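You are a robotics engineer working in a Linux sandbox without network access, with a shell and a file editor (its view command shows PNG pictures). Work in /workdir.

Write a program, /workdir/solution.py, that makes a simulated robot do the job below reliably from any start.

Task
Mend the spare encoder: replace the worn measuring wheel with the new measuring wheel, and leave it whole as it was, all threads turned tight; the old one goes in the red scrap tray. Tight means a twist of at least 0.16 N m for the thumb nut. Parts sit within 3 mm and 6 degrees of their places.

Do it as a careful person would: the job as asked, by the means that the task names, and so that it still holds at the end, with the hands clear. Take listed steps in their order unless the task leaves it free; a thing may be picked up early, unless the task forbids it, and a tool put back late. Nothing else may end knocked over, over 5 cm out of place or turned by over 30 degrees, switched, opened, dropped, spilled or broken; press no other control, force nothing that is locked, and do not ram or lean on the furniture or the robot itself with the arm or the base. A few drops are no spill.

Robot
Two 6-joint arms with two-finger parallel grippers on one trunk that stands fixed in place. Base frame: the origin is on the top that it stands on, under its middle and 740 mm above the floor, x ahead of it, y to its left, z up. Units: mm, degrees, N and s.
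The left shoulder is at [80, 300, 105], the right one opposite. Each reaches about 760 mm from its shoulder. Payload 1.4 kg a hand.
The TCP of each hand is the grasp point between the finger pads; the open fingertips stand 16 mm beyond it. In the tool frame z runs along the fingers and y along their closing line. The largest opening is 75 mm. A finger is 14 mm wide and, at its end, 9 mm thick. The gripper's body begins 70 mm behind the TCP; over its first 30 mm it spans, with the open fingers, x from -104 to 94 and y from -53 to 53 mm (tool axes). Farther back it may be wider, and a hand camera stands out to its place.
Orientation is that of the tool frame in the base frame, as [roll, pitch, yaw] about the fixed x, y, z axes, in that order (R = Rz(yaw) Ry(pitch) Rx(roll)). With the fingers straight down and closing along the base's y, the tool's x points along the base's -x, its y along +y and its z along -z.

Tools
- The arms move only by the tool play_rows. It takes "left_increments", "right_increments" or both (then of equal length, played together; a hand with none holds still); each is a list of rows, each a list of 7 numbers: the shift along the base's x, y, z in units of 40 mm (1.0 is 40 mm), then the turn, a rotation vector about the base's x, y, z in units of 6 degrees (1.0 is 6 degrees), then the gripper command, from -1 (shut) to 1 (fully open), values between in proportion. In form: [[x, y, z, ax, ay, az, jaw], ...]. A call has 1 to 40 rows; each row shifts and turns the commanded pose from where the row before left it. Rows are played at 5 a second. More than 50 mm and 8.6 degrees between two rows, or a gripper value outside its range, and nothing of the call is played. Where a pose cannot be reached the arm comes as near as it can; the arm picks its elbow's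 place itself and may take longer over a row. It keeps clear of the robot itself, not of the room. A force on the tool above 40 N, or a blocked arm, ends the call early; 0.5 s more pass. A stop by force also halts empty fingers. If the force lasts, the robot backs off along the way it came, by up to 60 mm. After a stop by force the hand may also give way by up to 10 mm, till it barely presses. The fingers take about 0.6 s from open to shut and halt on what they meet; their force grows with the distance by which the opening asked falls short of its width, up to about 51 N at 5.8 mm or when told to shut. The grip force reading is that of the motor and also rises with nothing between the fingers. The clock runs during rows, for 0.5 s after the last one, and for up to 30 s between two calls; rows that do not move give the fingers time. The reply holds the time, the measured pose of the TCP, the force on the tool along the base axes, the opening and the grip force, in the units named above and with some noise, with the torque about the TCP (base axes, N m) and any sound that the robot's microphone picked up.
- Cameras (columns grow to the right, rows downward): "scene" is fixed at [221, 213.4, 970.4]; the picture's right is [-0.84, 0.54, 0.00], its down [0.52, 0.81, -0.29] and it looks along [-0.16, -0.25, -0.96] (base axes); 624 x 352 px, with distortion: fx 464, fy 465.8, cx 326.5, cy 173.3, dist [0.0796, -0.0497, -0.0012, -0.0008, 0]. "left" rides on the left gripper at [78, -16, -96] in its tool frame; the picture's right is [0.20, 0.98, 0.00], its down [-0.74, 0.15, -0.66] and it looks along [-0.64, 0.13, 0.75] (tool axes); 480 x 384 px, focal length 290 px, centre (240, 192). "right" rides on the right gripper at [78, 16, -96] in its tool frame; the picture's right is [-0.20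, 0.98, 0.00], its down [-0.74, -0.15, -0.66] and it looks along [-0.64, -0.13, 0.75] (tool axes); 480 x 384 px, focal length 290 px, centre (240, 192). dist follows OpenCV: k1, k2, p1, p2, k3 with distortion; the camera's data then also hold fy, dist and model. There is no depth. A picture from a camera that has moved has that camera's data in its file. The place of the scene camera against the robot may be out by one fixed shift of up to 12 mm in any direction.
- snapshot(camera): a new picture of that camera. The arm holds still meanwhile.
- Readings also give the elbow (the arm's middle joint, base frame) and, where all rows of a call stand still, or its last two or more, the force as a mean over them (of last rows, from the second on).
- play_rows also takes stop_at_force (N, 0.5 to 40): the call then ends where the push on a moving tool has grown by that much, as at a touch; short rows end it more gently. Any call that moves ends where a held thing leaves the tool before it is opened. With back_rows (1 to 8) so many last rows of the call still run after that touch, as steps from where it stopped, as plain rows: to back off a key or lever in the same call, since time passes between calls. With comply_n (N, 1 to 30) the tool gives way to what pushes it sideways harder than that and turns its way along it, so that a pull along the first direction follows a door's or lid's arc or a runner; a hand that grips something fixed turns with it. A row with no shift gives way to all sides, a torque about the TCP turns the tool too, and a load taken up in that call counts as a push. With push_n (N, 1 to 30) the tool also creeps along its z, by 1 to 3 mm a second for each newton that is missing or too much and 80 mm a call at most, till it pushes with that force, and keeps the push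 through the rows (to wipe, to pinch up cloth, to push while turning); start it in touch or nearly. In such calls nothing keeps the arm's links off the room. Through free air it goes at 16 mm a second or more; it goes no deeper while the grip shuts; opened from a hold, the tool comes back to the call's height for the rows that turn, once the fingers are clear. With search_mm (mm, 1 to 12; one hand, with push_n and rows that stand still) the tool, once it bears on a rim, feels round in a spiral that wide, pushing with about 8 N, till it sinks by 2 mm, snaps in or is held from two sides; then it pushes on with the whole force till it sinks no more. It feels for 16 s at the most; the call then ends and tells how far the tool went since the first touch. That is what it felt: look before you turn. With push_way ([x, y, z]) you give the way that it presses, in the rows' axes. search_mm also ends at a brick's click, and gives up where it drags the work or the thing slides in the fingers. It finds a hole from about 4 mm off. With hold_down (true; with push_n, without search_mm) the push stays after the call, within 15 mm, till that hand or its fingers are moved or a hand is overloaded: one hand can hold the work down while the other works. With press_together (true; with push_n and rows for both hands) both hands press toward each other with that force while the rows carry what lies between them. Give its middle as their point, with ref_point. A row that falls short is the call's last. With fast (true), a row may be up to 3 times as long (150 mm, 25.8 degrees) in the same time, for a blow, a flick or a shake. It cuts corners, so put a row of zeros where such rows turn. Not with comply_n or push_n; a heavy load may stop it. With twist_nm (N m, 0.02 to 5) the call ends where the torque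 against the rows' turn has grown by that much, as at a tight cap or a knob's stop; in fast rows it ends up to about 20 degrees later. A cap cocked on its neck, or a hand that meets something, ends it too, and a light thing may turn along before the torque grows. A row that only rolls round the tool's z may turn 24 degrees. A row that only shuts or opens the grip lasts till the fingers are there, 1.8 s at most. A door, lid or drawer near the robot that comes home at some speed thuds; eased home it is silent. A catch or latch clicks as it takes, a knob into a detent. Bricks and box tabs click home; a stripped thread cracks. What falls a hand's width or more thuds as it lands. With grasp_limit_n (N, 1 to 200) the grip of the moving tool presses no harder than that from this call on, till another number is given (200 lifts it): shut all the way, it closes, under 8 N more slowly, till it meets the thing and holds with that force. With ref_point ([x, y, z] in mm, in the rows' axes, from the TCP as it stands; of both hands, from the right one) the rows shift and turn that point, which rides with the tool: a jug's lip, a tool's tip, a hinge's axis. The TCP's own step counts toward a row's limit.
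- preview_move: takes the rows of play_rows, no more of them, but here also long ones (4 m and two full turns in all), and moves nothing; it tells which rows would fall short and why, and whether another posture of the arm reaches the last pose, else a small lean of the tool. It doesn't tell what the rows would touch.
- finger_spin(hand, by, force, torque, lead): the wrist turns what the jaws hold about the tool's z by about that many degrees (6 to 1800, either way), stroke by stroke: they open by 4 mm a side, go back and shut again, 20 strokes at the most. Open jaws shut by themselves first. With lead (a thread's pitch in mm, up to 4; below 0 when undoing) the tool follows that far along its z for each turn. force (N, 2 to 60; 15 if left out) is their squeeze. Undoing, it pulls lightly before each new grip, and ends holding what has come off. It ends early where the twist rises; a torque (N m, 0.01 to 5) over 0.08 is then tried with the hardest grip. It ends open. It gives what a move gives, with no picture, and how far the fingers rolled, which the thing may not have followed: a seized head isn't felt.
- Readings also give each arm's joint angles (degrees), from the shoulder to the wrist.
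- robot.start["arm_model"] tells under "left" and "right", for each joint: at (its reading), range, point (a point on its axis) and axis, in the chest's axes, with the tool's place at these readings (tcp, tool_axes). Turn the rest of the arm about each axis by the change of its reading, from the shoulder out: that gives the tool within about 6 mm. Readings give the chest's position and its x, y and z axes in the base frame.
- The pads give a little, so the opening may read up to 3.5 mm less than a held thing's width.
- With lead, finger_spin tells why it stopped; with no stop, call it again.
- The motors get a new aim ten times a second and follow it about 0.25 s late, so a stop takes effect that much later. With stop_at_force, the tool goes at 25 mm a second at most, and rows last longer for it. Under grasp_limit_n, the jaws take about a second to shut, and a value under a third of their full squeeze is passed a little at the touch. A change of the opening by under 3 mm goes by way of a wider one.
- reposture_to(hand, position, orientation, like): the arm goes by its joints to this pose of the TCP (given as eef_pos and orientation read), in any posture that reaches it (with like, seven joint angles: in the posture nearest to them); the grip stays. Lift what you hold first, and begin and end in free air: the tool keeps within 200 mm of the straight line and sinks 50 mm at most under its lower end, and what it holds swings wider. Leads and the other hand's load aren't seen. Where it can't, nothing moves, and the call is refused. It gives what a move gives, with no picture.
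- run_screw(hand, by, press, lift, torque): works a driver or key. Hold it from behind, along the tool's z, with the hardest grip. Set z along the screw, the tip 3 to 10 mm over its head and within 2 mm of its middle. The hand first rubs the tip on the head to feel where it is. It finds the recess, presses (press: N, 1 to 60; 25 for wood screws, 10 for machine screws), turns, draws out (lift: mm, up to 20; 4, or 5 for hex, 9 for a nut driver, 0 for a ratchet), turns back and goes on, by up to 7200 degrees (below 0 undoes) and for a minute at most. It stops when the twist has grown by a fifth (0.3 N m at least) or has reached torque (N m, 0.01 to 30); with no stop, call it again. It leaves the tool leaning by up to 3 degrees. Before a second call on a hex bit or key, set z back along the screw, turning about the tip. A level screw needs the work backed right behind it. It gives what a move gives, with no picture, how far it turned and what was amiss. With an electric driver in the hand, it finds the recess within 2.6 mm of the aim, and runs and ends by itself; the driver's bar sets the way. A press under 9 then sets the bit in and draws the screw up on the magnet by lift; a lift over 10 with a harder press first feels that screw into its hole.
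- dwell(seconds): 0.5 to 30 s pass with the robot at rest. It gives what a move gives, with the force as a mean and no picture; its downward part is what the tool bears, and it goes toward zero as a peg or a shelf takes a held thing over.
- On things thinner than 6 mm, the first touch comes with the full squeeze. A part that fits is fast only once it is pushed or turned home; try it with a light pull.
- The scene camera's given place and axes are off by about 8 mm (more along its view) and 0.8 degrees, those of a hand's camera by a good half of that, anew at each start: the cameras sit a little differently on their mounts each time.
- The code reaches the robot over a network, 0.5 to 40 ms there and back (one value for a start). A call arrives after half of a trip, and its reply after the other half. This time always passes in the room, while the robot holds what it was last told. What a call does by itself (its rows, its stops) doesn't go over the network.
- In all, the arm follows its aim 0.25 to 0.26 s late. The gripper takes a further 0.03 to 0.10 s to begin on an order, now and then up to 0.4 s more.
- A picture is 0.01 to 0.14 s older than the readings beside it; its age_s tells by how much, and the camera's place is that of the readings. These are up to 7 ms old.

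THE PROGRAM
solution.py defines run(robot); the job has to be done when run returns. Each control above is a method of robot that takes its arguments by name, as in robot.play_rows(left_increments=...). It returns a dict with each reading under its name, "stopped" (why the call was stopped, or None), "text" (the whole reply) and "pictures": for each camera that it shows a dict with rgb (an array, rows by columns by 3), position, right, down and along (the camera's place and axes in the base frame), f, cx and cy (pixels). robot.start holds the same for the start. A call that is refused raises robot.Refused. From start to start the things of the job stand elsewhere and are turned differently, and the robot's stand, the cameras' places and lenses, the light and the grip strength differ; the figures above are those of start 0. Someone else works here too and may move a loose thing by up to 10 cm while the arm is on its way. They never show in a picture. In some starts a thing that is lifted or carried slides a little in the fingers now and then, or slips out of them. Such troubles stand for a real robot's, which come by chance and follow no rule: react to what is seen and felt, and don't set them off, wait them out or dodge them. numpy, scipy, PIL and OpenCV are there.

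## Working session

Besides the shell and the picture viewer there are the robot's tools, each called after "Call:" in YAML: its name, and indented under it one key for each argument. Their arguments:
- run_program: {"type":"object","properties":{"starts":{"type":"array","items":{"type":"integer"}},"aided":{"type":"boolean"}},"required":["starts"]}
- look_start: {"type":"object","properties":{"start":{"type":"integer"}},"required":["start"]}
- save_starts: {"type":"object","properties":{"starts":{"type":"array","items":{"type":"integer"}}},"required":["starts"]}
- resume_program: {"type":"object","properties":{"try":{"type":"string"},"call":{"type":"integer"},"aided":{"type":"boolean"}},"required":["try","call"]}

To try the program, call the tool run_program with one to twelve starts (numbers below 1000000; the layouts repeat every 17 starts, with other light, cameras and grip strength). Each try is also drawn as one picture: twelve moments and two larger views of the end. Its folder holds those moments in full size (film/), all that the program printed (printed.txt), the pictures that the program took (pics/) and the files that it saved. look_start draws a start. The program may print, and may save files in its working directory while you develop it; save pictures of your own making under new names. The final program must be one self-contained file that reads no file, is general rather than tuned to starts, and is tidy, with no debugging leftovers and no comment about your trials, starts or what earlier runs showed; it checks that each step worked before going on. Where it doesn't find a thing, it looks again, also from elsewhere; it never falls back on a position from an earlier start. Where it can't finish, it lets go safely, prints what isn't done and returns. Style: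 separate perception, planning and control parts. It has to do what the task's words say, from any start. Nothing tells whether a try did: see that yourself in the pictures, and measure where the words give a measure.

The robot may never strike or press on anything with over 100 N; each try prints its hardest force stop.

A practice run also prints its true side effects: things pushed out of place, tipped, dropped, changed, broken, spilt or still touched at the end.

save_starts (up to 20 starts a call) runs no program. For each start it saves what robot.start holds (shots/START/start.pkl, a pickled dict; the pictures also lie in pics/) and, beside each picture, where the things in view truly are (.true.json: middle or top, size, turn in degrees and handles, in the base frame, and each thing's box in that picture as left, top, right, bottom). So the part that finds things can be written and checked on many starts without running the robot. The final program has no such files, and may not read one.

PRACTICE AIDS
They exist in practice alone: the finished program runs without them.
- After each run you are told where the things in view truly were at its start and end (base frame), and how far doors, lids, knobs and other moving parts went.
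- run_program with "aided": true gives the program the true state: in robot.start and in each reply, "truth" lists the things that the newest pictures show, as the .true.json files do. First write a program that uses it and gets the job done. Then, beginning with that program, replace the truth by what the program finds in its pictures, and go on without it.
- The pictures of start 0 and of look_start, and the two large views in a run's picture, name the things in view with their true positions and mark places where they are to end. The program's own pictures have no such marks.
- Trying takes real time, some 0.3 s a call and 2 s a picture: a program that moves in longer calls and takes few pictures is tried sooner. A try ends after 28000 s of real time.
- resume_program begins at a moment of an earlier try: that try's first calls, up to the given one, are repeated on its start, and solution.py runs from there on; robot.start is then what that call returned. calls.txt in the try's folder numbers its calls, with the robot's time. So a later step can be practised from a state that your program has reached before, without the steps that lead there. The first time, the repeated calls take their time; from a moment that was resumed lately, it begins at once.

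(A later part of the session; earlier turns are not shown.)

View /workdir/runs/075_start608/film.png

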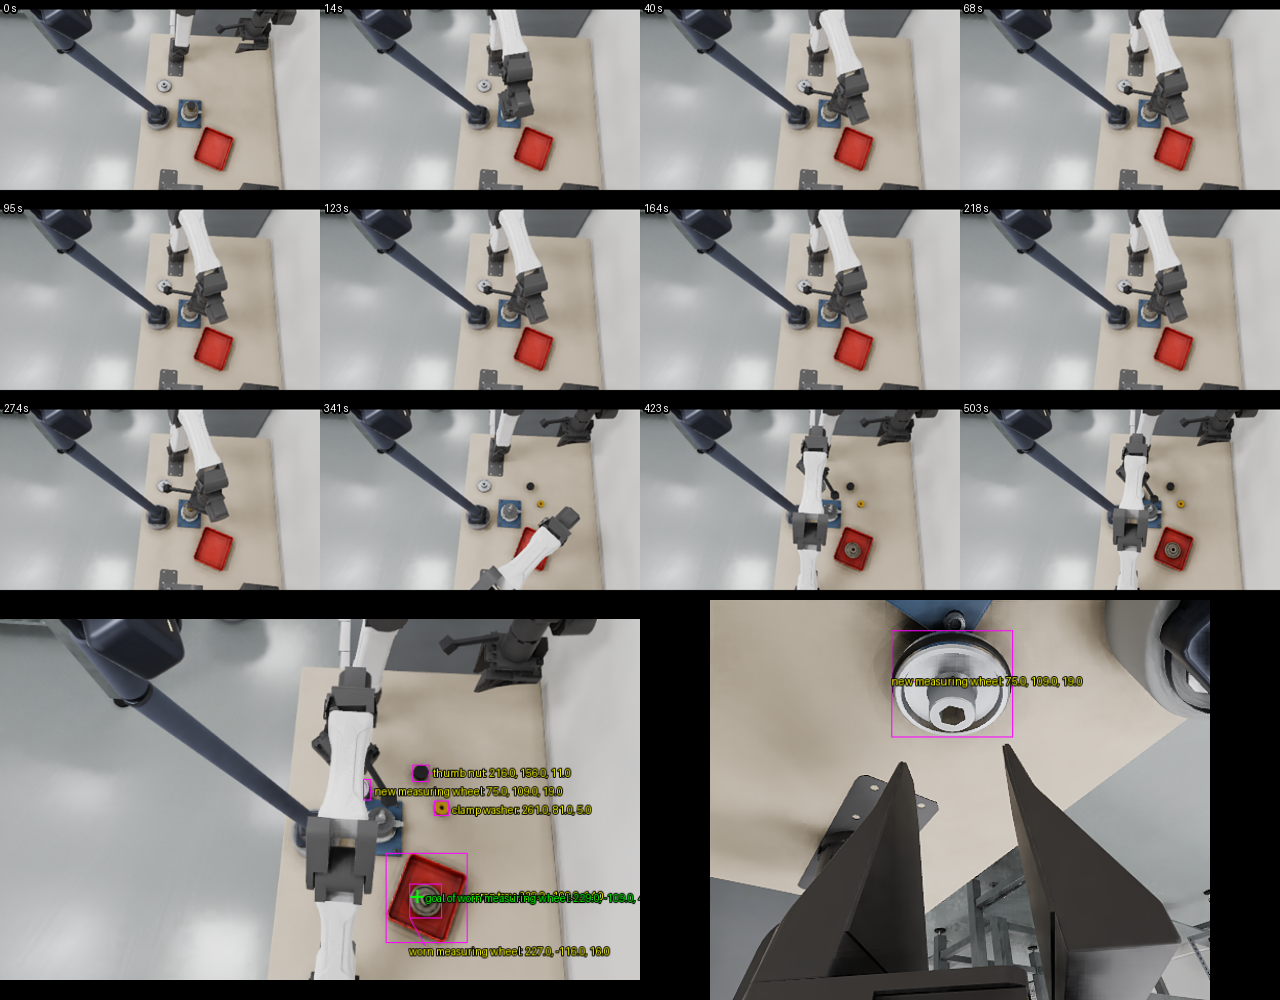

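```bash
cd /workdir && ls runs/075_start608 | head; grep -v preview runs/075_start608/calls.txt | tail -60 | cut -c1-260; sed -n 780,1180p solution.py
```

```text
calls.txt
film
film.png
pics
printed.txt
solution.py
175 330.3 s play_rows
176 331.4 s play_rows
177 334.1 s play_rows
179 336.7 s play_rows
180 336.7 s snapshot
181 340.7 s play_rows
182 341.4 s play_rows
183 342.2 s play_rows
184 342.9 s play_rows
185 343.6 s play_rows
186 344.5 s play_rows
187 345.2 s play_rows
188 345.9 s play_rows
189 346.6 s play_rows
190 347.4 s play_rows
191 348.1 s play_rows
192 348.8 s play_rows
193 349.5 s play_rows
194 350.2 s play_rows
195 350.9 s play_rows
196 351.6 s play_rows
197 352.3 s play_rows
198 353.1 s play_rows
199 354.2 s play_rows
200 355.5 s play_rows
201 355.5 s snapshot
203 361.6 s play_rows
293 374.0 s play_rows
294 374.0 s snapshot
296 375.9 s play_rows
297 376.6 s play_rows
298 377.3 s play_rows
299 377.3 s snapshot
300 378.1 s play_rows
301 378.8 s play_rows
302 379.5 s play_rows
303 380.2 s play_rows
304 381.3 s play_rows
305 382.3 s play_rows
306 383.4 s play_rows
307 383.4 s snapshot
532 393.3 s play_rows
547 396.8 s play_rows
3936 490.1 s play_rows
3937 490.9 s play_rows
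3938 491.6 s play_rows
3939 492.3 s play_rows
3940 493.0 s play_rows
3941 493.7 s play_rows
3942 494.4 s play_rows
3943 495.1 s play_rows
3944 495.9 s play_rows
3945 496.6 s play_rows
3946 497.3 s play_rows
3947 498.0 s play_rows
3948 498.7 s play_rows
3949 499.4 s play_rows
3950 500.1 s play_rows
3951 501.2 s play_rows
3952 502.8 s play_rows
# Planning: grips, routes and places to lay things down
# =====================================================================================

FULL_OPENING, SHUT = 75.0, 0.0
LOW_TRAVEL = 45.0                       # least height of the fingertips or the load on the way
LEAST_GAP, TRAVEL_GAP, AMPLE_GAP = -15.0, 8.0, 20.0     # as the generous balls below measure them
MOST_POSES = 35                         # in a route, which has to fit into one preview
MOST_LEAN = 45.0
OTHER_LEANS = {-30: 19, -10: 11, 22: 11, 38: 13}    # for awkward places, each with what it costs
FOOT_BERTH, SHOULDER_BERTH = 52.0, 110.0            # of a passing TCP from a foot plate, and of a camera from the arm
PULL, HOOK_RADIUS, HOOK_OPENING = 35.0, 23.0, 2.0   # for drawing a part out of a corner, a wheel by its disc
TABLE_BACK = -55.0                      # the edge of the top that the robot stands on
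PACES = ((1, 1), (0.4, 1), (2.5, 1), (1, 0.3), (1, 3), (0.4, 3), (2.5, 0.3))    # of swing and roll: early under 1

# Balls (x, y, z, radius) that fill a finger, y counted from its pad, and one half of the gripper, camera and wrist.
FINGER_BALLS = [(0, 3, 8, 8), (-4, -1, -18, 12), (2, 7, -24, 7), (2, 14, -42, 8),
                (-25, -1, -25, 10), (-30, -4, -50, 25)]
CAMERA_PLACE = (78, 0, -96)
GRIPPER_BALLS = [(-80, 28, -90, 25), (-52, 0, -90, 25), (-25, 28, -90, 25),
                 (-45, 0, -150, 35), (-45, 0, -240, 60), (78, 12, -96, 22)]
WRIST, MOTOR_OFFSET, MOTOR_RADIUS = (-45, 0, -165), 55.0, 45.0      # this motor does not roll with the gripper
BODY_CORNERS = list(product((-104, 94), (-53, 53), (-70,)))


def opening_for(width):
    return min(width + 16, FULL_OPENING)


def tip_corners(tool, width):
    return carry(tool, list(product((-7, 7), (-width / 2, width / 2), (FINGER_REACH,))))


def lowest_tip(tool, opening=0.0):
    return tip_corners(tool, opening)[:, 2].min()


def pads_at(height, lean):
    """The tool's pose, at heading 0, with the middle of its pads at this height over the origin."""
    return tool_pose((0, 0, height), 0, lean) @ pose((0, 0, -PAD_MIDDLE))


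def stance_for(part, lean):
    """The tool's pose, at heading 0, for holding an upright part whose underside is at the origin."""
    return pads_at(part.tip_height - lowest_tip(pads_at(0, lean)), lean)


def stance_with(hold):
    """The tool's pose, at heading 0, that keeps a held part upright at the origin."""
    return pose(turn=(0, 0, -heading_of(inverse(hold)))) @ inverse(hold)


def tool_at(place, heading, stance):
    return pose(place, (0, 0, heading)) @ stance


def square_heading(heading, flat):
    """The nearest heading at which the pads lie parallel to a hexagon with a flat facing this way."""
    return heading + wrapped(flat - 90 - heading, 60)


def upright_grips(part, place, natural, flat=None):
    """(cost, tool) for taking an upright part.  A wheel sits best with the pads parallel to a flat of its bore."""
    for lean, turn in product((part.grip_lean, *OTHER_LEANS), range(-120, 121, 15)):
        heading = turn + (natural if flat is None else square_heading(natural, flat))
        askew = 0 if flat is None else abs(square_heading(heading, flat) - heading)
        cost = 0 if lean == part.grip_lean else OTHER_LEANS[lean]
        yield cost + 0.3 * askew, tool_at(place, heading, stance_for(part, lean))


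def tumbled_grips(part, found):
    """(cost, tool) for taking a part that has any pose, so that it can be turned the right way up."""
    width, tilt, (_, foot, top) = part.width_when(found), tilt_of(found), max(part.solids)
    across = direction(bearing(found[:3, 2]) + 90) @ found[:3, :3]
    level = found @ pose(turn=(0, 0, bearing(across) - 90))         # the same pose with its y level
    floor = part.lowest(found)
    for lean in part.grip_lean + np.arange(-185, 175, 5.0):
        if abs(abs(lean) - tilt) > MOST_LEAN or tilt < 45 < abs(lean):
            continue
        stance = stance_for(part, lean) if tilt < 45 else pads_at((foot + top) / 2, lean)
        to_turn = abs(wrapped(lean, 180) if part.either_way_up else lean)
        cost = 0.4 * max(0, to_turn - (10 if part.either_way_up else part.tipping_angle)) + 4 * (lean != part.grip_lean)
        for roll in range(0, 360, 15):
            tool = level @ pose(turn=(0, 0, roll)) @ stance
            tool = raised(tool, max(0, floor + 1.3 - lowest_tip(tool, width)))
            slope, sway = 180 - tilt_of(tool), abs(np.degrees(np.arcsin(tool[2, 1])))
            if slope <= MOST_LEAN and sway < 12:
                yield cost + 0.1 * slope + 0.4 * sway, tool


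def hook_poses(spot, natural):
    """(cost, tool) with the shut fingertips just over a spot.  A sideways sway takes them farthest into a corner."""
    for lean, sway, turn in product((8, -42, *OTHER_LEANS), (0, -20, 20), range(-105, 106, 15)):
        tool = tool_pose((0, 0, 0), natural + turn, lean) @ pose(turn=(sway, 0, 0))
        corners = tip_corners(tool, 20)
        bearing_corners = corners[corners[:, 2] < corners[:, 2].min() + 1.5]
        yield 0.25 * abs(lean) + 0.2 * abs(sway), nudged(tool, spot - bearing_corners.mean(0) + [0, 0, 1])


def viewing_poses(part, place, foot):
    """(cost, tool) from which the camera has the whole of a part in sight, past the shoulder over this foot."""
    for lean, setback, turn in product((0, -10, -25, 22), (0, 30), range(-105, 106, 15)):
        tool = tool_pose(place, bearing(place - foot) + turn, lean) @ pose((setback, 0, -30 - 2.8 * part.radius))
        screened = max(0, SHOULDER_BERTH - length((carry(tool, CAMERA_PLACE) - foot)[:2]))
        yield 0.4 * abs(lean) + 0.2 * setback + 0.5 * screened, tool


def lay_down_poses(part, hold, place, natural):
    """(cost, tool) for laying down what is held, as nearly upright as the hand can turn it."""
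    upright = stance_with(hold)
    wanted = wrapped(lean_of(upright), 180) if part.either_way_up else lean_of(upright)
    for lean in {float(np.clip(wanted, -limit, limit)) for limit in (MOST_LEAN, 40, 35, 25, 10)}:
        attitude = nudged(upright, turn=(0, lean_of(upright) - lean, 0)) @ hold
        stance = part.set_on(np.zeros(3), attitude) @ inverse(hold)
        for turn in range(-105, 106, 15):
            yield 0.5 * abs(wanted - lean), tool_at(place, natural + turn, stance)


def hand_balls(tool, foot, opening=FULL_OPENING):
    """The centres and radii of balls that fill the hand of an arm with this foot."""
    half = np.vstack([np.add(FINGER_BALLS, (0, opening / 2, 0, 0)), GRIPPER_BALLS])
    balls, wrist, axis = np.vstack([half, half * [1, -1, 1, 1]]), carry(tool, WRIST), tool[:3, 2]
    outward = np.cross(axis, np.cross(direction(bearing(wrist - foot)), axis))
    motor = wrist + MOTOR_OFFSET * outward / length(outward)
    return np.vstack([carry(tool, balls[:, :3]), motor]), np.r_[balls[:, 3], MOTOR_RADIUS]


def extent_of(tool, foot):
    """How far the hand stands out ahead and to its side of the origin."""
    centres, radii = hand_balls(tool, foot)
    return (centres[:, :2] * [1, np.sign(tool[1, 3])] + radii[:, None]).max(0)


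class Layout:
    """What is known about where things are, in the frame in which the encoder was first seen."""

    def __init__(self, feet, rest_extent):
        self.feet, self.origin = feet, np.zeros(3)      # the arms' feet in the base frame, and that frame's place
        self.bounds = rest_extent + (30, 50)            # the room is known to be free only as far as the hands rest
        self.encoder, self.room = None, None
        self.places = {}
        self.ruled_out = []                             # places where a thing was sought in vain
        self.upright = {NEW_WHEEL}                      # parts that are known to lie the right way up
        self.laid = set()                               # parts that lie where a hand has set them down
        self.failed_grips = []

    def settle_on(self, encoder, room):
        self.encoder, self.room = encoder, room
        self.places = {part: self.on_axis(part.seat) for part in (WORN_WHEEL, WASHER, NUT)}

    def foot(self, side):
        return self.feet[side] + self.origin

    def outward(self, side, place):
        """The heading at which an arm reaches a place most naturally."""
        return bearing(place - self.foot(side))

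    def beyond_plate(self, side, places):
        """How far level places lie outside the plate under an arm, along x and y."""
        offsets = places - self.foot(side)[:2]
        return offsets - np.clip(offsets, np.negative(FOOT_PLATE_HALF), FOOT_PLATE_HALF)

    def berth(self, place):
        """The shift that takes a place beside an arm's plate well clear of it."""
        beyond = min((self.beyond_plate(side, place[:2]) for side in self.feet), key=length)
        return max(0, FOOT_BERTH - length(beyond)) * direction(bearing(beyond)) * beyond.any()

    def on_axis(self, height):
        return place_of(self.encoder) + [0, 0, height]

    def from_axis(self, places):
        return np.linalg.norm(np.asarray(places)[..., :2] - self.encoder[:2, 3], axis=-1)

    @property
    def shaft_flat(self):
        return bearing(self.encoder[:3, 1])

    def on_spindle(self, part):
        return part in self.places and self.from_axis(self.places[part]) < 6

    def seated(self, part):
        return self.on_spindle(part) and self.places[part][2] < part.seat + 3

    def in_tray(self, part):
        return length((self.places[part] - self.places[TRAY])[:2]) < TRAY.radius - part.radius / 2

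    @property
    def stack(self):
        """The parts on the spindle with their heights, the lowest first."""
        return sorted(((part, place[2]) for part, place in self.places.items() if self.on_spindle(part)),
                      key=lambda pair: pair[1])

    def likelihood(self, thing, fixtures_show):
        """How much a patch of the thing's colour counts in each cell of a top view: little by the robot's fixtures."""
        def distance(place):
            return np.linalg.norm(cells - place[:2], axis=-1)

        cells = TopView.GRID
        offsets = cells - self.origin[:2]
        on_table = (np.abs(offsets) < self.bounds - 45).all(-1) & (offsets[..., 0] > TABLE_BACK + 5)
        weight = 1.0 * on_table * (self.from_axis(cells) > 40)
        if fixtures_show:
            weight *= np.interp(distance(self.origin), (45, 70), (0, 1))
            weight *= np.interp(offsets[..., 0], (-45, -20), (0.5, 1))
        for side in self.feet:
            beyond = np.linalg.norm(self.beyond_plate(side, cells), axis=-1)
            weight *= np.interp(beyond, (0, 22), (0.33 if fixtures_show else 0.5, 1)) * (distance(self.foot(side)) > 55)
        if thing is not TRAY:
            for place in self.ruled_out:
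                weight *= distance(place) > max(thing.radius, 20)
            for other, place in self.places.items():
                weight *= other in (TRAY, thing) or distance(place) > other.radius + 0.7 * thing.radius
        return weight

    def fixtures(self):
        """(pose, solids) of what stands on the table for good."""
        return [(self.encoder, encoder_solids(self.stack)), (pose(self.origin), TRUNK_SOLIDS),
                *((pose(self.foot(side)), FOOT_SOLIDS) for side in self.feet)]

    def encoder_cylinders(self):
        return [(*self.encoder[:2, 3], radius, top) for radius, _, top in encoder_solids(self.stack)]

    def trunk_cylinder(self):
        return (*self.origin[:2], 40, 1000)

    def obstacles(self, part, place):
        """Upright cylinders (x, y, radius, top) to keep off when holding a part at this place."""
        rows = [self.trunk_cylinder(), (*self.encoder[:2, 3], PLATE_HALF[1], PLATE_TOP), *self.encoder_cylinders()]
        rows += [(*carry(self.encoder, (*screw, 0))[:2], 10, PLATE_TOP + 3) for screw in PLATE_SCREWS]
        rows += [(*carry(self.encoder, (way * (GLAND_REACH - 10), 0, 0))[:2], 10, GLAND_TOP) for way in (-1, 1)]
        for side in self.feet:
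            x, y, _ = self.foot(side)
            end = y - np.sign(y) * (FOOT_PLATE_HALF[1] - 12)
            rows += [(x, y, 60, 160), (x, y - 65 * np.sign(y), 38, FOOT_TOP),
                     (x - 22, end, 14, FOOT_TOP), (x + 22, end, 14, FOOT_TOP)]
        rows += [(*spot[:2], thing.radius, spot[2] + thing.height) for thing, spot in self.places.items()
                 if thing is not part and length((spot - place)[:2]) > thing.radius + 10]
        return rows

    def clearance(self, side, tool, obstacles, opening=FULL_OPENING):
        """The least gap between a hand and upright cylinders."""
        (centres, radii), obstacles = hand_balls(tool, self.foot(side), opening), np.array(obstacles)
        beside = np.linalg.norm(centres[:, None, :2] - obstacles[:, :2], axis=-1) - obstacles[:, 2]
        above = centres[:, None, 2] - obstacles[:, 3]
        gaps = np.where((beside > 0) & (above > 0), np.hypot(beside, above), np.maximum(beside, above))
        return float((gaps - radii[:, None]).min())

    def overreach(self, side, tool):
        """The shift by which a hand stands outside the free room."""
        ahead, aside = np.maximum(extent_of(nudged(tool, -self.origin), self.feet[side]) - self.bounds, 0)
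        return np.array([ahead, aside * np.sign(tool[1, 3]), 0])

    def ranked(self, side, part, place, opening, options):
        """Those of the (cost, tool) options for a part at this place that are safe, the best first."""
        natural, obstacles, merits = self.outward(side, place), self.obstacles(part, place), []
        easy_inward = np.interp(length(place - self.foot(side)), (130, 350), (40, 10))     # the wrist bends no farther
        for cost, tool in options:
            roll = abs(wrapped(heading_of(tool) - natural))
            too_low = carry(tool, BODY_CORNERS)[:, 2].min() < min(place[2], 0) + 4
            if roll > 110 or too_low or self.overreach(side, tool).any():
                continue
            gap = min(self.clearance(side, tool, obstacles, opening), AMPLE_GAP)
            inward = -np.degrees(np.arcsin(tool[:3, 2] @ direction(natural)))
            misses = (difference(tool, failed) for failed in self.failed_grips)
            cost += 12 * sum(length(miss[:3]) < 30 and length(miss[3:]) < 25 for miss in misses)
            if gap > LEAST_GAP:
                merits.append((gap + min(gap, 0) - cost - 0.05 * roll - max(0, inward - easy_inward), tool))
        return [tool for _, tool in sorted(merits, key=lambda entry: -entry[0])]

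    def grips(self, side, part, found, flat=None, like=None):
        """Tool poses for taking a part that has this pose; those turned like the given one are preferred."""
        place = part.footing(found)
        natural = self.outward(side, place)
        if is_upright(found):
            options = upright_grips(part, place_of(found), natural, flat)
        else:
            options = tumbled_grips(part, found)
        if like is not None:
            options = ((cost + 0.15 * max(0, length(difference(like, tool)[3:]) - 35), tool) for cost, tool in options)
        return self.ranked(side, part, place, opening_for(part.width_when(found)), options)

    def viewpoints(self, side, part):
        place = self.places[part]
        return self.ranked(side, part, place, FULL_OPENING, viewing_poses(part, place, self.foot(side)))

    def hindered(self, part):
        """Whether several grips have failed where a part lies."""
        return sum(length((place_of(grip) - self.places[part])[:2]) < 30 for grip in self.failed_grips) > 1

    def way_out(self, part, place):
        """The level direction in which a part gets farthest from all that stands round it."""
        def room(way):
            spots = place[:2] + np.outer((0.3, 0.6, 1.0), PULL * way[:2])
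            gaps = np.linalg.norm(spots[:, None] - obstacles[:, :2], axis=-1) - obstacles[:, 2]
            return np.minimum(gaps.min(1), spots[:, 0] - self.origin[0] - TABLE_BACK).sum() + 15 * way[0]

        obstacles, inward = np.array(self.obstacles(part, place)), self.places[TRAY] - place
        if length(inward[:2]) < TRAY.radius + 10:
            return direction(bearing(inward))
        return max(direction(np.arange(0.0, 360, 15)), key=room)

    def hooks(self, side, part, found):
        """Tool poses for dragging a part that has this pose: an upright wheel by its disc, all else by its top."""
        place = part.footing(found)
        if part.hex_bore and is_upright(found):
            spot = place + HOOK_RADIUS * self.way_out(part, place) + [0, 0, part.solids[0][2]]
        else:
            spot = 2 * part.middle(found) - place
        return self.ranked(side, part, place, HOOK_OPENING, hook_poses(spot, self.outward(side, place)))

    def put_downs(self, side, part, hold, opening, place):
        """Tool poses for laying a held part down at this place."""
        return self.ranked(side, part, place, opening, lay_down_poses(part, hold, place, self.outward(side, place)))

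    def safe_height(self, place, hang):
        """Height at which a TCP with something hanging this far below it passes over a place."""
        if self.encoder is None:
            return hang + NUT.seat + NUT.height + 12
        top = max(top for _, _, top in encoder_solids(self.stack))
        return hang + float(np.interp(self.from_axis(place), (75, 145), (top + 12, LOW_TRAVEL)))

    def passable(self, side, tool, hang):
        """The pose drawn back, put aside and raised as far as it takes to pass everything."""
        tool = nudged(tool, self.berth(place_of(tool)))
        tool = nudged(tool, -self.overreach(side, tool))
        while self.clearance(side, tool, [self.trunk_cylinder()]) < TRAVEL_GAP:
            tool = nudged(tool, 4 * direction(bearing(carry(tool, WRIST) - self.origin)))
        over_foot = (FOOT_TOP + 6 + hang) * (length(self.berth(place_of(tool))) > 8)
        tool = raised(tool, max(tool[2, 3], over_foot, self.safe_height(place_of(tool), hang)) - tool[2, 3])
        while self.encoder is not None and self.clearance(side, tool, self.encoder_cylinders()) < TRAVEL_GAP:
            tool = raised(tool, 8)
        return tool

    def routes(self, side, start, target, hang):
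        """Ways up from the start, round the arm's foot and down to the target, the most direct first."""
        def polar(tool):
            out, heading = place_of(tool) - foot, heading_of(tool)
            lean = difference(pose(), inverse(tool_pose((0, 0, 0), heading)) @ tool)[3:]
            return np.r_[length(out[:2]), bearing(out), wrapped(heading - bearing(out)), tool[2, 3], lean]

        foot = self.foot(side)
        first, last = polar(start), polar(target)
        count = min(30, 2 + int(max(length(place_of(target) - place_of(start)) / 25, abs(last[2] - first[2]) / 15,
                                    length(last[4:] - first[4:]) / 15)))
        lean_paces = (4 if start[2, 3] > target[2, 3] else 0.25, 0)     # low down the wrist is freest
        for lean_pace, (swing_pace, roll_pace) in product(lean_paces, PACES):
            poses = []
            for share in np.linspace(0, 1, count):
                paces = np.array([1, swing_pace, roll_pace, 1, *[lean_pace] * 3])
                radius, swing, roll, height, *lean = first + (last - first) * share ** paces
                tool = tool_pose(foot + radius * direction(swing) + [0, 0, height], swing + roll) @ pose(turn=lean)
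                poses.append(self.passable(side, tool, hang))
            yield self.filled_in(side, poses, hang) + [target]

    def filled_in(self, side, poses, hang):
        """The poses with more put into their widest gaps, so that the way cuts no corner."""
        poses = list(poses)
        while len(poses) < MOST_POSES:
            gaps = np.linalg.norm(np.diff([place_of(tool) for tool in poses], axis=0), axis=1)
            widest = int(gaps.argmax())
            if gaps[widest] < 30:
                break
            half = difference(*poses[widest:widest + 2]) / 2
            poses.insert(widest + 1, self.passable(side, nudged(poses[widest], half[:3], half[3:]), hang))
        return poses

    def parking_place(self, *sides):
        """A bare place out in front of the robot, not far from the encoder, that these arms reach."""
        cells = TopView.GRID
        reaches = np.array([np.linalg.norm(cells - self.foot(side)[:2], axis=-1) for side in sides])
        room = np.min([self.room] + [np.linalg.norm(cells - spot[:2], axis=-1) - 1.4 * thing.radius
                                     for thing, spot in self.places.items()], axis=0)
        usable = (reaches.min(0) > 210) & (reaches.max(0) < 450) & (self.from_axis(cells) > 135) & (room > 35)
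        usable &= (cells[..., 0] > self.origin[0] + 170) & (cells[..., 0] < self.origin[0] + self.bounds[0] - 160)
        if not usable.any():
            raise Trouble("there is no room to lay a part down")
        merit = np.where(usable, 3 * np.minimum(room, 65) - self.from_axis(cells) - 0.3 * reaches.max(0), -np.inf)
        return np.r_[cells[np.unravel_index(merit.argmax(), merit.shape)], 0.0]


# =====================================================================================
# Control: one hand, moved in the true frame
# =====================================================================================

ROW_SHIFT, ROW_TURN, MOST_ROWS = 40.0, 6.0, 40
MOST_LEAD = np.array([10, 10, 20, 4, 4, 4])
TOUCH_LEAD = 6.0            # the arm presses with about 1 N for each mm by which the command leads
DRAG_FORCE = 6.0
SHOULDER_HEIGHT = 105.0
BACKLASH = 10.0             # lead that friction may swallow where the way reverses


def between(start, end, shift_step, turn_step):
    """Evenly spaced poses after start, up to end."""
    change = difference(start, end)
    count = max(1, int(np.ceil(max(length(change[:3]) / shift_step, length(change[3:]) / turn_step))))
    return [nudged(start, change[:3] * k / count, change[3:] * k / count) for k in range(1, count + 1)]


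class Hand:
    """An arm with its gripper and camera."""
```

```bash
cd /workdir && cat src/f_control.py | sed -n 18,300p; cat dev/tail.py
```

```text
    count = max(1, int(np.ceil(max(length(change[:3]) / shift_step, length(change[3:]) / turn_step))))
    return [nudged(start, change[:3] * k / count, change[3:] * k / count) for k in range(1, count + 1)]


class Hand:
    """An arm with its gripper and camera."""

    def __init__(self, robot, side):
        self.robot, self.side, self.reply = robot, side, robot.start
        self.foot = np.array(robot.start["arm_model"][side]["point"][0], float) * [1, 1, 0]
        self.rest = self.command = self.reading
        self.asked_opening = FULL_OPENING
        self.mount = designed_mount(side)
        self.error, self.error_bearing = np.zeros(6), 0.0       # how far the tool truly lies from its reading
        self.lag = None                                         # how far it trails the command on its way down
        self.droop = 8.0                                        # and on its way up
        self.trail = []                                         # the routes by which it came from its rest
        self.load, self.hold = None, None                       # the part held, and its pose in the tool frame

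    def read(self, name):
        return self.reply[f"{self.side}_{name}"]

    @property
    def reading(self):
        turn = Rotation.from_euler("xyz", self.read("orientation"), degrees=True).as_rotvec(degrees=True)
        return pose(self.read("eef_pos"), turn)

    @property
    def opening(self):
        return self.read("grip_width")

    @property
    def tool(self):
        return self._corrected(self.reading, 1)

    @property
    def height(self):
        return self.tool[2, 3]

    @property
    def camera(self):
        return self.tool @ self.mount

    @property
    def aim(self):
        """The commanded pose in the true frame."""
        return self._corrected(self.command, 1)

    @property
    def carried(self):
        """The pose of the part held."""
        return self.tool @ self.hold

    @property
    def hang(self):
        """How far the fingertips or their load reach below the TCP."""
        return max(FINGER_REACH, self.height - self.load.lowest(self.carried) if self.load else 0)

    def _corrected(self, tool, sign):
        """The error added or taken off; its tilt swings round with the arm."""
        read_place = place_of(tool) - (self.error[:3] if sign < 0 else 0)
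        swing = pose(turn=(0, 0, bearing(read_place - self.foot) - self.error_bearing))
        return nudged(tool, sign * self.error[:3], sign * carry(swing, self.error[3:]))

    def learn(self, true_tool):
        self.error = difference(self.reading, true_tool)
        self.error_bearing = bearing(place_of(self.reading) - self.foot)

    def learn_depth(self, felt_height):
        """A touch tells the load's height, and with that its place along the camera's line of sight."""
        sight, surprise = place_of(self.carried) - place_of(self.camera), felt_height - self.carried[2, 3]
        self.hold = inverse(self.tool) @ nudged(self.carried, 0.7 * surprise * sight / sight[2])

    def look(self, with_fingers=False):
        picture = Picture(self.robot.snapshot(camera=self.side)["pictures"][self.side])
        if not with_fingers:
            cover_fingers(picture, self.mount, self.opening)
        return picture

    def _rows(self, steps):
        rows, last = [], self.command
        for target, opening in steps:
            command = self._corrected(target, -1)
            change = difference(last, command) / ([ROW_SHIFT] * 3 + [ROW_TURN] * 3)
            rows.append([*change.round(6).tolist(), float(np.clip(2 * opening / FULL_OPENING - 1, -1, 1))])
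            last = command
        return {f"{self.side}_increments": rows}, last

    def play(self, steps, **options):
        """Play (true pose, opening) rows; returns why the call was cut short, or None."""
        for first in range(0, len(steps), MOST_ROWS):
            batch = steps[first:first + MOST_ROWS]
            rows, self.command = self._rows(batch)
            self.asked_opening = batch[-1][1]
            self.reply = self.robot.play_rows(**rows, **options)
            hitch = self.reply["stopped"] or ("out of reach" if "out of reach" in self.reply["text"] else None)
            if hitch:
                self.command = self.reading
            if self.load and self.opening < self.load.grip_width - 9:
                part, self.load = self.load, None
                raise Retry(f"the {part.name} slipped out of the fingers")
            if hitch:
                return hitch
        return None

    def _steps(self, targets, speed, opening=None):
        steps, last = [], self.aim
        for target in targets:
            steps += between(last, target, speed / 5, 8.0)
            last = target
        return [(step, self.asked_opening if opening is None else opening) for step in steps]

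    def preview(self, *targets):
        """Through how many of these poses the arm would get, and whether any posture of it reaches the last."""
        rows, _ = self._rows([(target, self.asked_opening) for target in targets])
        verdict = self.robot.preview_move(**rows)["text"]
        shortfall = re.search(r"short.*?row (\d+)", verdict, re.DOTALL)
        return int(shortfall[1]) - 1 if shortfall else len(targets), "no clear posture" not in verdict

    def reaches(self, *targets):
        return self.preview(*targets)[0] == len(targets)

    def move(self, *targets, speed=120.0, **options):
        return self.play(self._steps(targets, speed), **options)

    def travel(self, route):
        self.lag = None
        self.trail.append(route)
        return self.move(*route, speed=150)

    def grip(self, opening, **options):
        return self.play([(self.aim, opening)] * 2, **options)

    def grasp(self, part, place):
        """Shut on a part that has this pose."""
        self.grip(SHUT)
        if not -6 < self.opening - part.width_when(place) < 2.5:
            self.grip(opening_for(max(part.width_when(place), self.opening)))
            raise Retry(f"the fingers missed the {part.name}")
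        self.load, self.hold = part, inverse(self.tool) @ place
        self.hold[1, 3] = 0.0

    def release(self):
        self.relax()
        self.load = None
        self.grip(opening_for(self.opening + 2))

    def _steer(self, target, shift, gain):
        """Move the command by a shift and by a share of what the tool misses the target by."""
        lead = difference(target, self.aim) + gain * difference(self.tool, target)
        lead = np.clip(lead, -MOST_LEAD, MOST_LEAD)
        lead[2] = self.aim[2, 3] + shift - target[2, 3]
        return self.move(nudged(target, lead[:3], lead[3:]))

    def settle(self, target, within=0.8, degrees=0.8, tries=5):
        """Lead the command on until friction has let the tool come to the target."""
        for _ in range(tries):
            miss = difference(self.tool, target)
            if length(miss[:2]) < within and abs(miss[2]) < 2 * within and length(miss[3:]) < degrees:
                return
            self._steer(target, 0.8 * miss[2], 0.8)

    def lower(self, line, height, step=4.0, gain=0.7):
        """Go down to a height along the vertical through a pose; tells whether something stopped the tool."""
        moving = False
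        if self.lag is None:
            self.lag = self.height - self.aim[2, 3] + BACKLASH
        while self.height > height + 0.5:
            if self.surplus > TOUCH_LEAD:
                return True
            before, drop = self.height, min(step, self.height - height)
            drop = drop if moving else max(drop, 2.0)
            if self._steer(line, -drop, gain if self.surplus < 2 else 0):
                return True
            moving = before - self.height > 0.7 * drop
            if moving:
                self.lag = self.height - self.aim[2, 3]
        return False

    @property
    def surplus(self):
        """How much farther the command has gone down than the tool has followed it."""
        return self.height - self.aim[2, 3] - (self.lag or 0)

    def relax(self):
        """Take the command back so far that the tool bears on nothing."""
        if self.surplus > 0:
            self.move(raised(self.aim, self.surplus + 1))

    def ease_off(self):
        """Lift the tool just clear of what it bears on, since fingers that scrape the table jolt the arm."""
        if self.surplus > 1.5:
            clear = self.height + 1.2
            self.relax()
            for _ in range(8):
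                if self.height > clear:
                    break
                self.move(raised(self.aim, 1.5))

    def rise(self, height, speed=50.0):
        """Go straight up to at least this height; tells whether the tool got there."""
        self.lag = None
        while self.height < height and self.aim[2, 3] - self.height < 20:
            goal = max(height + self.droop, self.aim[2, 3] + height - self.height) + 1
            if self.move(raised(self.aim, goal - self.aim[2, 3]), speed=speed):
                break
        return self.height > height - 3

    def wiggle(self, shift, roll, tilt):
        """Circle, roll and rock the load while it bears on something, to let it find its way."""
        centre, pivot = self.aim, place_of(self.aim @ self.hold)
        poses = [nudged(centre, size * shift * direction(60.0 * k),
                        size * tilt * direction(-45.0 * k) + [0, 0, size * roll * np.sin(k * np.pi / 6)], pivot)
                 for k, size in enumerate(np.interp(np.arange(25), (0, 3, 20, 24), (0, 1, 1, 0)))]
        self.play([(step, self.asked_opening) for step in poses])

    def drag(self, way, distance):
        """Bear lightly on what the fingertips touch and draw it along; returns how far it came."""
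        def gone():
            return (carry(self.tool, (0, 0, FINGER_REACH)) - start) * [1, 1, 0]

        start = carry(self.tool, (0, 0, FINGER_REACH))
        for _ in range(12):
            lift, ahead = np.clip(0.5 * (self.read("wrist_force")[2] - DRAG_FORCE), -2, 4), nudged(self.aim, 12 * way)
            if gone() @ way > distance or not self.reaches(ahead, raised(ahead, 30)):
                break
            if self.move(nudged(self.aim, 6 * way + [0, 0, lift])):
                break
        self.move(nudged(self.aim, min(0, difference(self.aim, self.tool)[:3] @ way) * way))
        return gone()

    def sidestep(self):
        """Leave a spot from which the robot allows no way straight up."""
        for angle in range(0, 360, 45):
            beside = nudged(self.aim, 12 * direction(angle) + [0, 0, 8])
            if self.reaches(beside, raised(beside, 30)):
                self.move(beside, raised(beside, 30), speed=40)
                return

    def roll_till_it_sinks(self):
        """Turn a hexagonal bore that bears on its shaft until the two match."""
        start = self.height
        for _ in range(16):
            self.move(*self.turning(4))
            if start - self.height > 2:
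                return

    def turning(self, angle, rate=8.0):
        """Poses that turn the command about the upright axis of what is held, following the thread."""
        centre = place_of(self.aim) + (place_of(self.carried) - place_of(self.tool) if self.load else 0)
        count = int(np.ceil(abs(angle) / rate))
        return [nudged(self.aim, (0, 0, PITCH * turn / 360), (0, 0, turn), centre)
                for turn in np.linspace(0, angle, count + 1)[1:]]

    def regrip(self, target, lead, opening):
        """Open, roll back to the target and shut again; returns a better lead for the next time."""
        self.load = None
        self.play([(self.aim, opening)] + self._steps([nudged(target, lead[:3], lead[3:])], 120, opening))
        lead = np.clip(lead + 0.6 * difference(self.tool, target), -MOST_LEAD, MOST_LEAD)
        self.settle(target, 2.0, 2.5, tries=2)
        self.grip(SHUT)
        return lead

    def comes_up(self):
        """Pull lightly on what is held; tells whether it followed."""
        start, before = self.aim, self.height
        self.move(raised(start, 14), speed=25)
        print("rise", round(self.height - before, 1))  # DEBUG
        if self.height - before > 4:
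            return True
        self.move(start)
        return False

    def outlines(self):
        """Point sets whose hulls hold the gripper and the arm's links."""
        cube, ball = np.array(list(product((-1, 1), repeat=3))), cylinder_points(1, -0.7, 0.7)
        shoulder, elbow = np.array([self.foot + [0, 0, SHOULDER_HEIGHT], self.read("elbow")]) + self.error[:3]
        wrist = carry(self.tool, (-45, 0, -240))
        return [carry(self.tool, cube * (140, 75, 130) + (10, 0, -110)),
                np.vstack([shoulder + 45 * ball, elbow + 60 * ball]), np.vstack([elbow + 60 * ball, wrist + 60 * ball])]


# ---------------- development only ----------------
import pickle as _pickle, time as _time
np.set_printoptions(precision=1, suppress=True, linewidth=170)
class _Rec:
    def __init__(s, robot):
        s.r = robot; s.start = robot.start; s.log = [('start', {}, robot.start)]; s.Refused = robot.Refused; s.out = open('trace.txt', 'w')
    def __getattr__(s, n):
        f = getattr(s.r, n)
        def g(**k):
            import sys
            o = f(**k); s.log.append((n, k, o)); names = []; fr = sys._getframe(1)
            while fr and fr.f_code.co_name != 'run': names.append(fr.f_code.co_name); fr = fr.f_back
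            line = f"{len(s.log)-1} {'<'.join(x for x in names if x not in ('play', 'move', '_job'))[:48]} "
            if 'left_eef_pos' in o:
                h = 'right' if 'right_increments' in k or k.get('hand') == 'right' else 'left'
                rows = k.get(h + '_increments'); d = np.sum(rows, 0)[:6] * [40, 40, 40, 6, 6, 6] if rows else ''
                line += f"t{o['t']} {h[0]} d{d} p{o[h+'_eef_pos']} o{o[h+'_orientation']} F{o[h+'_wrist_force']} Mz{o[h+'_moment'][2]} w{o[h+'_grip_width']} g{o[h+'_grasp_force']} "
                line += ' | '.join(l for l in o['text'].split('\n') if not l.startswith(('left_', 'right_', 'chest', 't:', 'left joints', 'right joints')))
            elif n == 'snapshot':
                t = o.get('truth') or []; t = t['things'] if isinstance(t, dict) else t
                line += k['camera'] + ' ' + '; '.join(f"{x['name'][:5]} {[int(v) for v in x['centre']]} y{x['yaw']:.0f} t{x['tilt']}" for x in t if 'centre' in x and 'tray' not in x['name'])
            else: line += o['text'][:200]
            print(line, file=s.out, flush=True)
            return o
        return g
_job = run
def run(robot):
    import builtins
    rec = _Rec(robot); t0 = _time.time(); plain = builtins.print
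    def both(*a, **k):
        if 'file' in k or str(a[0])[0].isupper(): plain(*a, **k)
        if 'file' not in k: plain('##', *a, file=rec.out, flush=True)
    globals()['print'] = both
    try: _job(rec)
    finally:
        _pickle.dump(rec.log, open('log.pkl', 'wb')); print('real time', round(_time.time() - t0))
```

```bash
cd /workdir && sed -n 1,330p src/z_job.py
```

```text
# =====================================================================================
# The job
# =====================================================================================

TRIES = 16
STROKE, MOST_STROKES = 120.0, 32
SNUG_TWIST, FINAL_TWIST = 0.15, 0.4     # both beyond what the joints' friction shows


class Job:
    def __init__(self, robot):
        self.robot = robot
        self.hands = [Hand(robot, "left"), Hand(robot, "right")]
        self.hand = self.fitter = self.hands[0]     # the one at work, and the one that takes the encoder apart
        self.layout = Layout({hand.side: hand.foot for hand in self.hands}, extent_of(self.hand.rest, self.hand.foot))
        self.backdrop = None                        # the scene at the start, less all that is loose
        self.attempt = 0                            # how often the present step has failed

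    # ----- moving

    def hands_for(self, place, wanted=None):
        """The hands, the better placed one first; the one that is wanted has a head start."""
        return sorted(self.hands, key=lambda hand: length(place - hand.foot) - 220 * (hand is wanted))

    def route(self, target, *onward):
        """A way to the target that the arm can follow, and on through the other poses, or None."""
        hand = self.hand
        for way in self.layout.routes(hand.side, hand.tool, target, hand.hang + hand.droop):
            reached, within_reach = hand.preview(*way, *onward)
            if reached == len(way) + len(onward):
                return way
            if onward and (reached >= len(way) - 1 or not within_reach):     # no other way would help
                break
        return None

    def travel(self, way):
        hitch = self.hand.travel(way) if way else "no way found"
        if hitch:
            raise Retry(f"the {self.hand.side} arm did not get through ({hitch})")

    def go(self, target):
        self.travel(self.route(target))

    def go_to_rest(self):
        hand, rest = self.hand, nudged(self.hand.rest, self.layout.origin)
        if length(place_of(hand.tool) - place_of(rest)) > 30:
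            while (way := self.route(rest)) is None and hand.trail:     # the only way out may be the way in
                way_in = hand.trail.pop()
                hand.move(*(self.layout.passable(hand.side, tool, hand.hang + hand.droop) for tool in way_in[::-1]))
            self.travel(way)
        hand.trail.clear()

    def use(self, hand):
        """Put this hand to work, with the other one out of its way."""
        if hand is not self.hand:
            self.go_to_rest()
            self.hand = hand

    def withdraw(self):
        """Rise clear of everything, letting go of whatever is fast."""
        hand = self.hand
        if hand.asked_opening == SHUT and not hand.load:
            hand.grip(opening_for(hand.opening))
        if hand.rise(self.layout.safe_height(place_of(hand.tool), hand.hang), speed=40):
            return
        if self.layout.from_axis(place_of(hand.tool)) > 60:
            hand.sidestep()
        elif hand.load and hand.carried[2, 3] < STUD_TOP and self.layout.from_axis(place_of(hand.carried)) < 10:
            hand.move(hand.tool)
            hand.release()
            self.withdraw()

    def natural_heading(self):
        """The hand's heading at the encoder; a step that is begun anew comes from another side."""
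        return self.layout.outward(self.hand.side, self.layout.on_axis(0)) + (0, 15, -15)[self.attempt % 3]

    def hover(self, tools, height, onward=(0, 0, 0)):
        """Go to above the first of these poses that the arm can work at, by way of its rest if need be.

        The work may lead on by a shift.  Returns that pose, or None.
        """
        for tool in tools[:40]:
            outward = 6 * direction(self.layout.outward(self.hand.side, place_of(tool)))
            nearby = (nudged(tool, shift) for shift in (-outward, outward, np.add(onward, (0, 0, -6))))
            way = self.route(raised(tool, height), tool, *nearby)
            if way:
                print("hover", self.hand.side, place_of(tool), "heading", round(wrapped(heading_of(tool) - bearing(outward))), "lean", round(lean_of(tool)), "rank", [t is tool for t in tools].index(True))  # DEBUG
                self.travel(way)
                return tool
        if tools and self.hand.trail:
            self.go_to_rest()
            return self.hover(tools, height, onward)
        return None

    def hover_with_load(self, place, height):
        """Go to above a place; returns the tool's pose for laying the load down there."""
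        hand = self.hand
        tools = self.layout.put_downs(hand.side, hand.load, hand.hold, opening_for(hand.opening), place)
        tool = self.hover(tools, height)
        if tool is None:
            raise Retry(f"the {hand.side} arm finds no way to lay the {hand.load.name} down")
        return tool

    # ----- looking

    def scene_view(self):
        picture = Picture(self.robot.snapshot(camera="scene")["pictures"]["scene"])
        picture.backdrop = self.backdrop
        for hand in self.hands:
            for points in hand.outlines():
                picture.cover(carry(inverse(picture.stated_pose), points))
        return picture, picture.stated_pose

    def wide_views(self):
        """Pictures of the table with their cameras, from above and from the hands, as these turn to several sides."""
        self.go_to_rest()
        yield self.scene_view()
        for hand in [self.hand] if self.hand.load else self.hands:
            self.use(hand)
            yield hand.look(), hand.camera
            for swing in (0, 40, 80, 120):
                heading = -np.sign(hand.foot[1]) * swing
                lookout = tool_pose(self.layout.foot(hand.side) + 165 * direction(heading) + [0, 0, 135], heading)
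                if self.route(lookout):
                    self.go(lookout)
                    yield hand.look(), hand.camera
                    yield self.scene_view()

    def spot(self, thing, picture, camera):
        """Where a picture shows a thing lying on the table, or None."""
        hand, layout = self.hand, self.layout
        for place, solids in layout.fixtures()[:None if picture.backdrop is None else 1]:
            cover_solids(picture, camera, place, solids)
        if hand.load:
            cover_solids(picture, camera, hand.carried, hand.load.solids)
        view = TopView(picture, camera, thing.height * (0.9 if thing is TRAY else 0.5))
        weight = layout.likelihood(thing, view.fixtures_show)
        place = view.tray(weight) if thing is TRAY else view.part(thing, weight)
        print("spot", thing.name, place, round(view.best, 2))  # DEBUG
        return place

    def search(self, thing, *views):
        """Find a thing on the table, in these views or else in further ones."""
        for picture, camera in chain(views, self.wide_views()):
            place = self.spot(thing, picture, camera)
            if place is not None:
                self.layout.places[thing] = place
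                return
        self.layout.ruled_out.clear()
        raise Retry(f"the {thing.name} is nowhere to be seen")

    def locate(self, part):
        """Find a part that is not where it was, on the spindle or on the table."""
        self.use(self.fitter)
        self.visit_encoder(part)
        if part not in self.layout.places:
            self.search(part)

    def calibrate(self, hand):
        """Find how the camera sits on a hand, against other backgrounds if need be."""
        picture = Picture(self.robot.start["pictures"][hand.side])
        for turn in (25, -25, 50):
            fit = find_mount(picture, hand.side, hand.opening)
            print("mount", fit.share, difference(hand.mount, fit.pose))  # DEBUG
            if fit.share > 0.8:
                hand.mount = fit.pose
                return
            hand.move(nudged(hand.rest, turn=(0, 0, -np.sign(hand.foot[1]) * turn)))
            picture = hand.look(with_fingers=True)
        raise Trouble(f"the {hand.side} camera does not make out its own fingers")

    def survey(self):
        layout, first = self.layout, Picture(self.robot.start["pictures"]["scene"])
        layout.origin = TopView(first, first.stated_pose, 0).robot_place(layout.feet.values())
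        for hand in self.hands:
            self.calibrate(hand)
            hand.learn(nudged(hand.reading, layout.origin))
        backdrop, overhead = self.scene_view()
        for picture, camera in self.wide_views():
            view = TopView(picture, camera, PLATE_TOP)
            plate = view.plate()
            if plate is not None:
                break
        else:
            raise Trouble("the encoder is nowhere to be seen")
        layout.settle_on(plate, view.room())
        print("encoder", place_of(plate), layout.origin)  # DEBUG
        self.fitter = min(self.hands, key=lambda hand: layout.from_axis(layout.foot(hand.side)))
        for thing in (TRAY, NEW_WHEEL):
            self.search(thing, (picture, camera))
            cover_solids(backdrop, overhead, pose(layout.places[thing]), [(1.4 * thing.radius, 0, thing.height)])
        self.backdrop = backdrop

    def sight_load(self, picture):
        """Measure how the part sits in the fingers."""
        hand, part = self.hand, self.hand.load
        if abs(lean_of(stance_with(hand.hold))) < MOST_LEAN:
            fit = find_held(picture, hand.mount, part, hand.hold)
            print("held", part.name, round(fit.share, 2), fit.support, place_of(fit.pose), fit.pose[:2, 2] * 57.3)  # DEBUG
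            if fit.share > 0.65:
                hand.hold = fit.pose
            if part.hex_bore:
                turned, contrast = find_bore(picture, hand.mount, hand.hold)
                print("bore in hand", round(difference(hand.hold, turned)[5], 1), round(contrast, 1))  # DEBUG
                if contrast > 14:
                    hand.hold = turned
        cover_solids(picture, hand.mount, hand.hold, part.solids)

    def sight_encoder(self, missing=None, least_majority=20):
        """Correct the hand's pose by a look at the encoder, and see whether a missing part is on its spindle."""
        hand, layout = self.hand, self.layout
        picture = hand.look()
        if hand.load:
            self.sight_load(picture)
        stacks = [layout.stack]
        if missing and missing.hex_bore and not layout.stack:
            stacks += [[(missing, height)] for height in (missing.seat, SHAFT_TOP)]
        fits = [find_encoder(picture, hand.camera, layout.encoder, stack) for stack in stacks]
        fit = max(fits, key=lambda fit: (fit.share >= 0.7, fit.majority))
        if fit.share < 0.7 or fit.majority < least_majority:
            print("bad fix", round(fit.share, 2), fit.support)  # DEBUG
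            raise Retry("the encoder was not made out")
        hand.learn(layout.encoder @ inverse(fit.pose) @ hand.tool)
        print("fix", hand.error, round(fit.share, 2), fit.support)  # DEBUG
        if missing:
            height = find_on_spindle(picture, hand.camera, layout.encoder, missing)
            if height is not None:
                layout.places[missing] = layout.on_axis(height)

    def visit_encoder(self, missing=None):
        """Look at the encoder from above, and once more if the hand proves to be far from there."""
        for least_majority in (12, 20):
            self.go(tool_pose(self.layout.on_axis(160), self.natural_heading(), 12))
            believed = self.hand.tool
            self.sight_encoder(missing, least_majority)
            if length(difference(believed, self.hand.tool)[:2]) < 15:
                break

    def give_up_place(self, part, picture):
        """A part is not where it was thought to be; the picture may show it elsewhere."""
        self.layout.ruled_out.append(self.layout.places.pop(part))
        place = self.spot(part, picture, self.hand.camera)
        if place is not None:
            self.layout.places[part] = place
        raise Retry(f"the {part.name} is not where it was")

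    def sight_on_table(self, part, expected, span):
        """Measure the pose of a loose part within span pixels of where it is expected."""
        picture, camera = self.hand.look(), self.hand.camera
        if is_upright(expected):
            fit = find_part(picture, camera, part, expected, (10, 10, 4, 1.5, 1.5), span)
            least_share = np.interp(lean_of(self.hand.tool), (10, 35), (0.6, 0.45))     # a flat view blurs the rings
        else:
            cover_solids(picture, camera, self.layout.encoder, encoder_solids(self.layout.stack))
            fit, least_share = find_outline(picture, camera, part, expected, span + 10), 0.35
        print("table", part.name, part.footing(fit.pose), round(tilt_of(fit.pose)), round(bearing(fit.pose[:3, 2])), round(fit.share, 2), round(fit.support))  # DEBUG
        if fit.share < least_share:
            self.give_up_place(part, picture)
        self.layout.ruled_out.clear()
        self.layout.places[part] = part.footing(fit.pose)
        return picture, pose(place_of(fit.pose)) if is_upright(expected) else part.settled(fit.pose)

    def study(self, part):
        """The pose of a loose part, or None if the hand cannot get a look at it.

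        A part that may lie any way up is looked at from two sides.
        """
        hand, layout, views = self.hand, self.layout, []
        if part in layout.upright:
            return pose(layout.places[part])
        hand.asked_opening = FULL_OPENING
        for _ in range(4):
            place = layout.places[part]
            tools = [tool for tool in layout.viewpoints(hand.side, part)
                     if not views or abs(wrapped(heading_of(tool) - heading_of(hand.tool))) > 40]
            if len(views) == 2 or self.hover(tools, 0) is None:
                break
            picture = hand.look()
            seen = self.spot(part, picture, hand.camera)
            if seen is not None and not views and length((seen - place)[:2]) < 80:
                layout.places[part] = seen
            if length(layout.places[part] - place) < 25:
                views.append((picture, hand.camera))
        if not views:
            return None
        found = find_lying(views, part, layout.places[part])
        if found is None:
            self.give_up_place(part, views[-1][0])
        return part.settled(found)

    # ----- taking and putting

    def lower_round(self, part, grip, floor=-np.inf):
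        """Bring the open fingers down round a part; by feel, if they must come close to what it lies on."""
        hand = self.hand
        hand.lower(grip, grip[2, 3] - 3.5 * (lowest_tip(grip) < floor + 3), step=6)
        miss = difference(hand.tool, grip)
        print("miss", miss, round(hand.surplus, 1))  # DEBUG
        hand.ease_off()
        if length(miss[:2]) > 4 or miss[2] < -4:
            raise Retry(f"the fingers did not get down to the {part.name}")

    def pull_clear(self, part):
        """Draw a part that no grip reaches along the table, and have the step begun anew."""
        layout = self.layout
        for hand in self.hands_for(layout.places[part]):
            self.use(hand)
            if (found := self.study(part)) is None:
                continue
            way, hand.asked_opening = layout.way_out(part, part.footing(found)), HOOK_OPENING
            if (hook := self.hover(layout.hooks(hand.side, part, found), 40, 0.6 * PULL * way)) is None:
                continue
            hook = nudged(hook, part.middle(self.sight_on_table(part, found, 50)[1]) - part.middle(found))
            hand.lower(hook, hook[2, 3] + 14, step=12)
            hand.lower(hook, hook[2, 3] - 9, step=4)
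            print("hooked", difference(hand.tool, hook), round(hand.surplus, 1), way)  # DEBUG
            layout.failed_grips.append(hook)
            if hand.height < hook[2, 3] + 8:
                layout.places[part] += hand.drag(way, PULL)
                raise Retry(f"the {part.name} had first to be drawn out of a corner")
            self.withdraw()
        layout.ruled_out.append(layout.places.pop(part))
        raise Retry(f"what looks like the {part.name} lies out of reach")

    def reach_for_loose(self, part, wanted):
        """Bring a hand over a part on the table; returns the part's pose and the grip."""
        layout = self.layout
        if self.attempt % 3 == 2 and layout.hindered(part):
```

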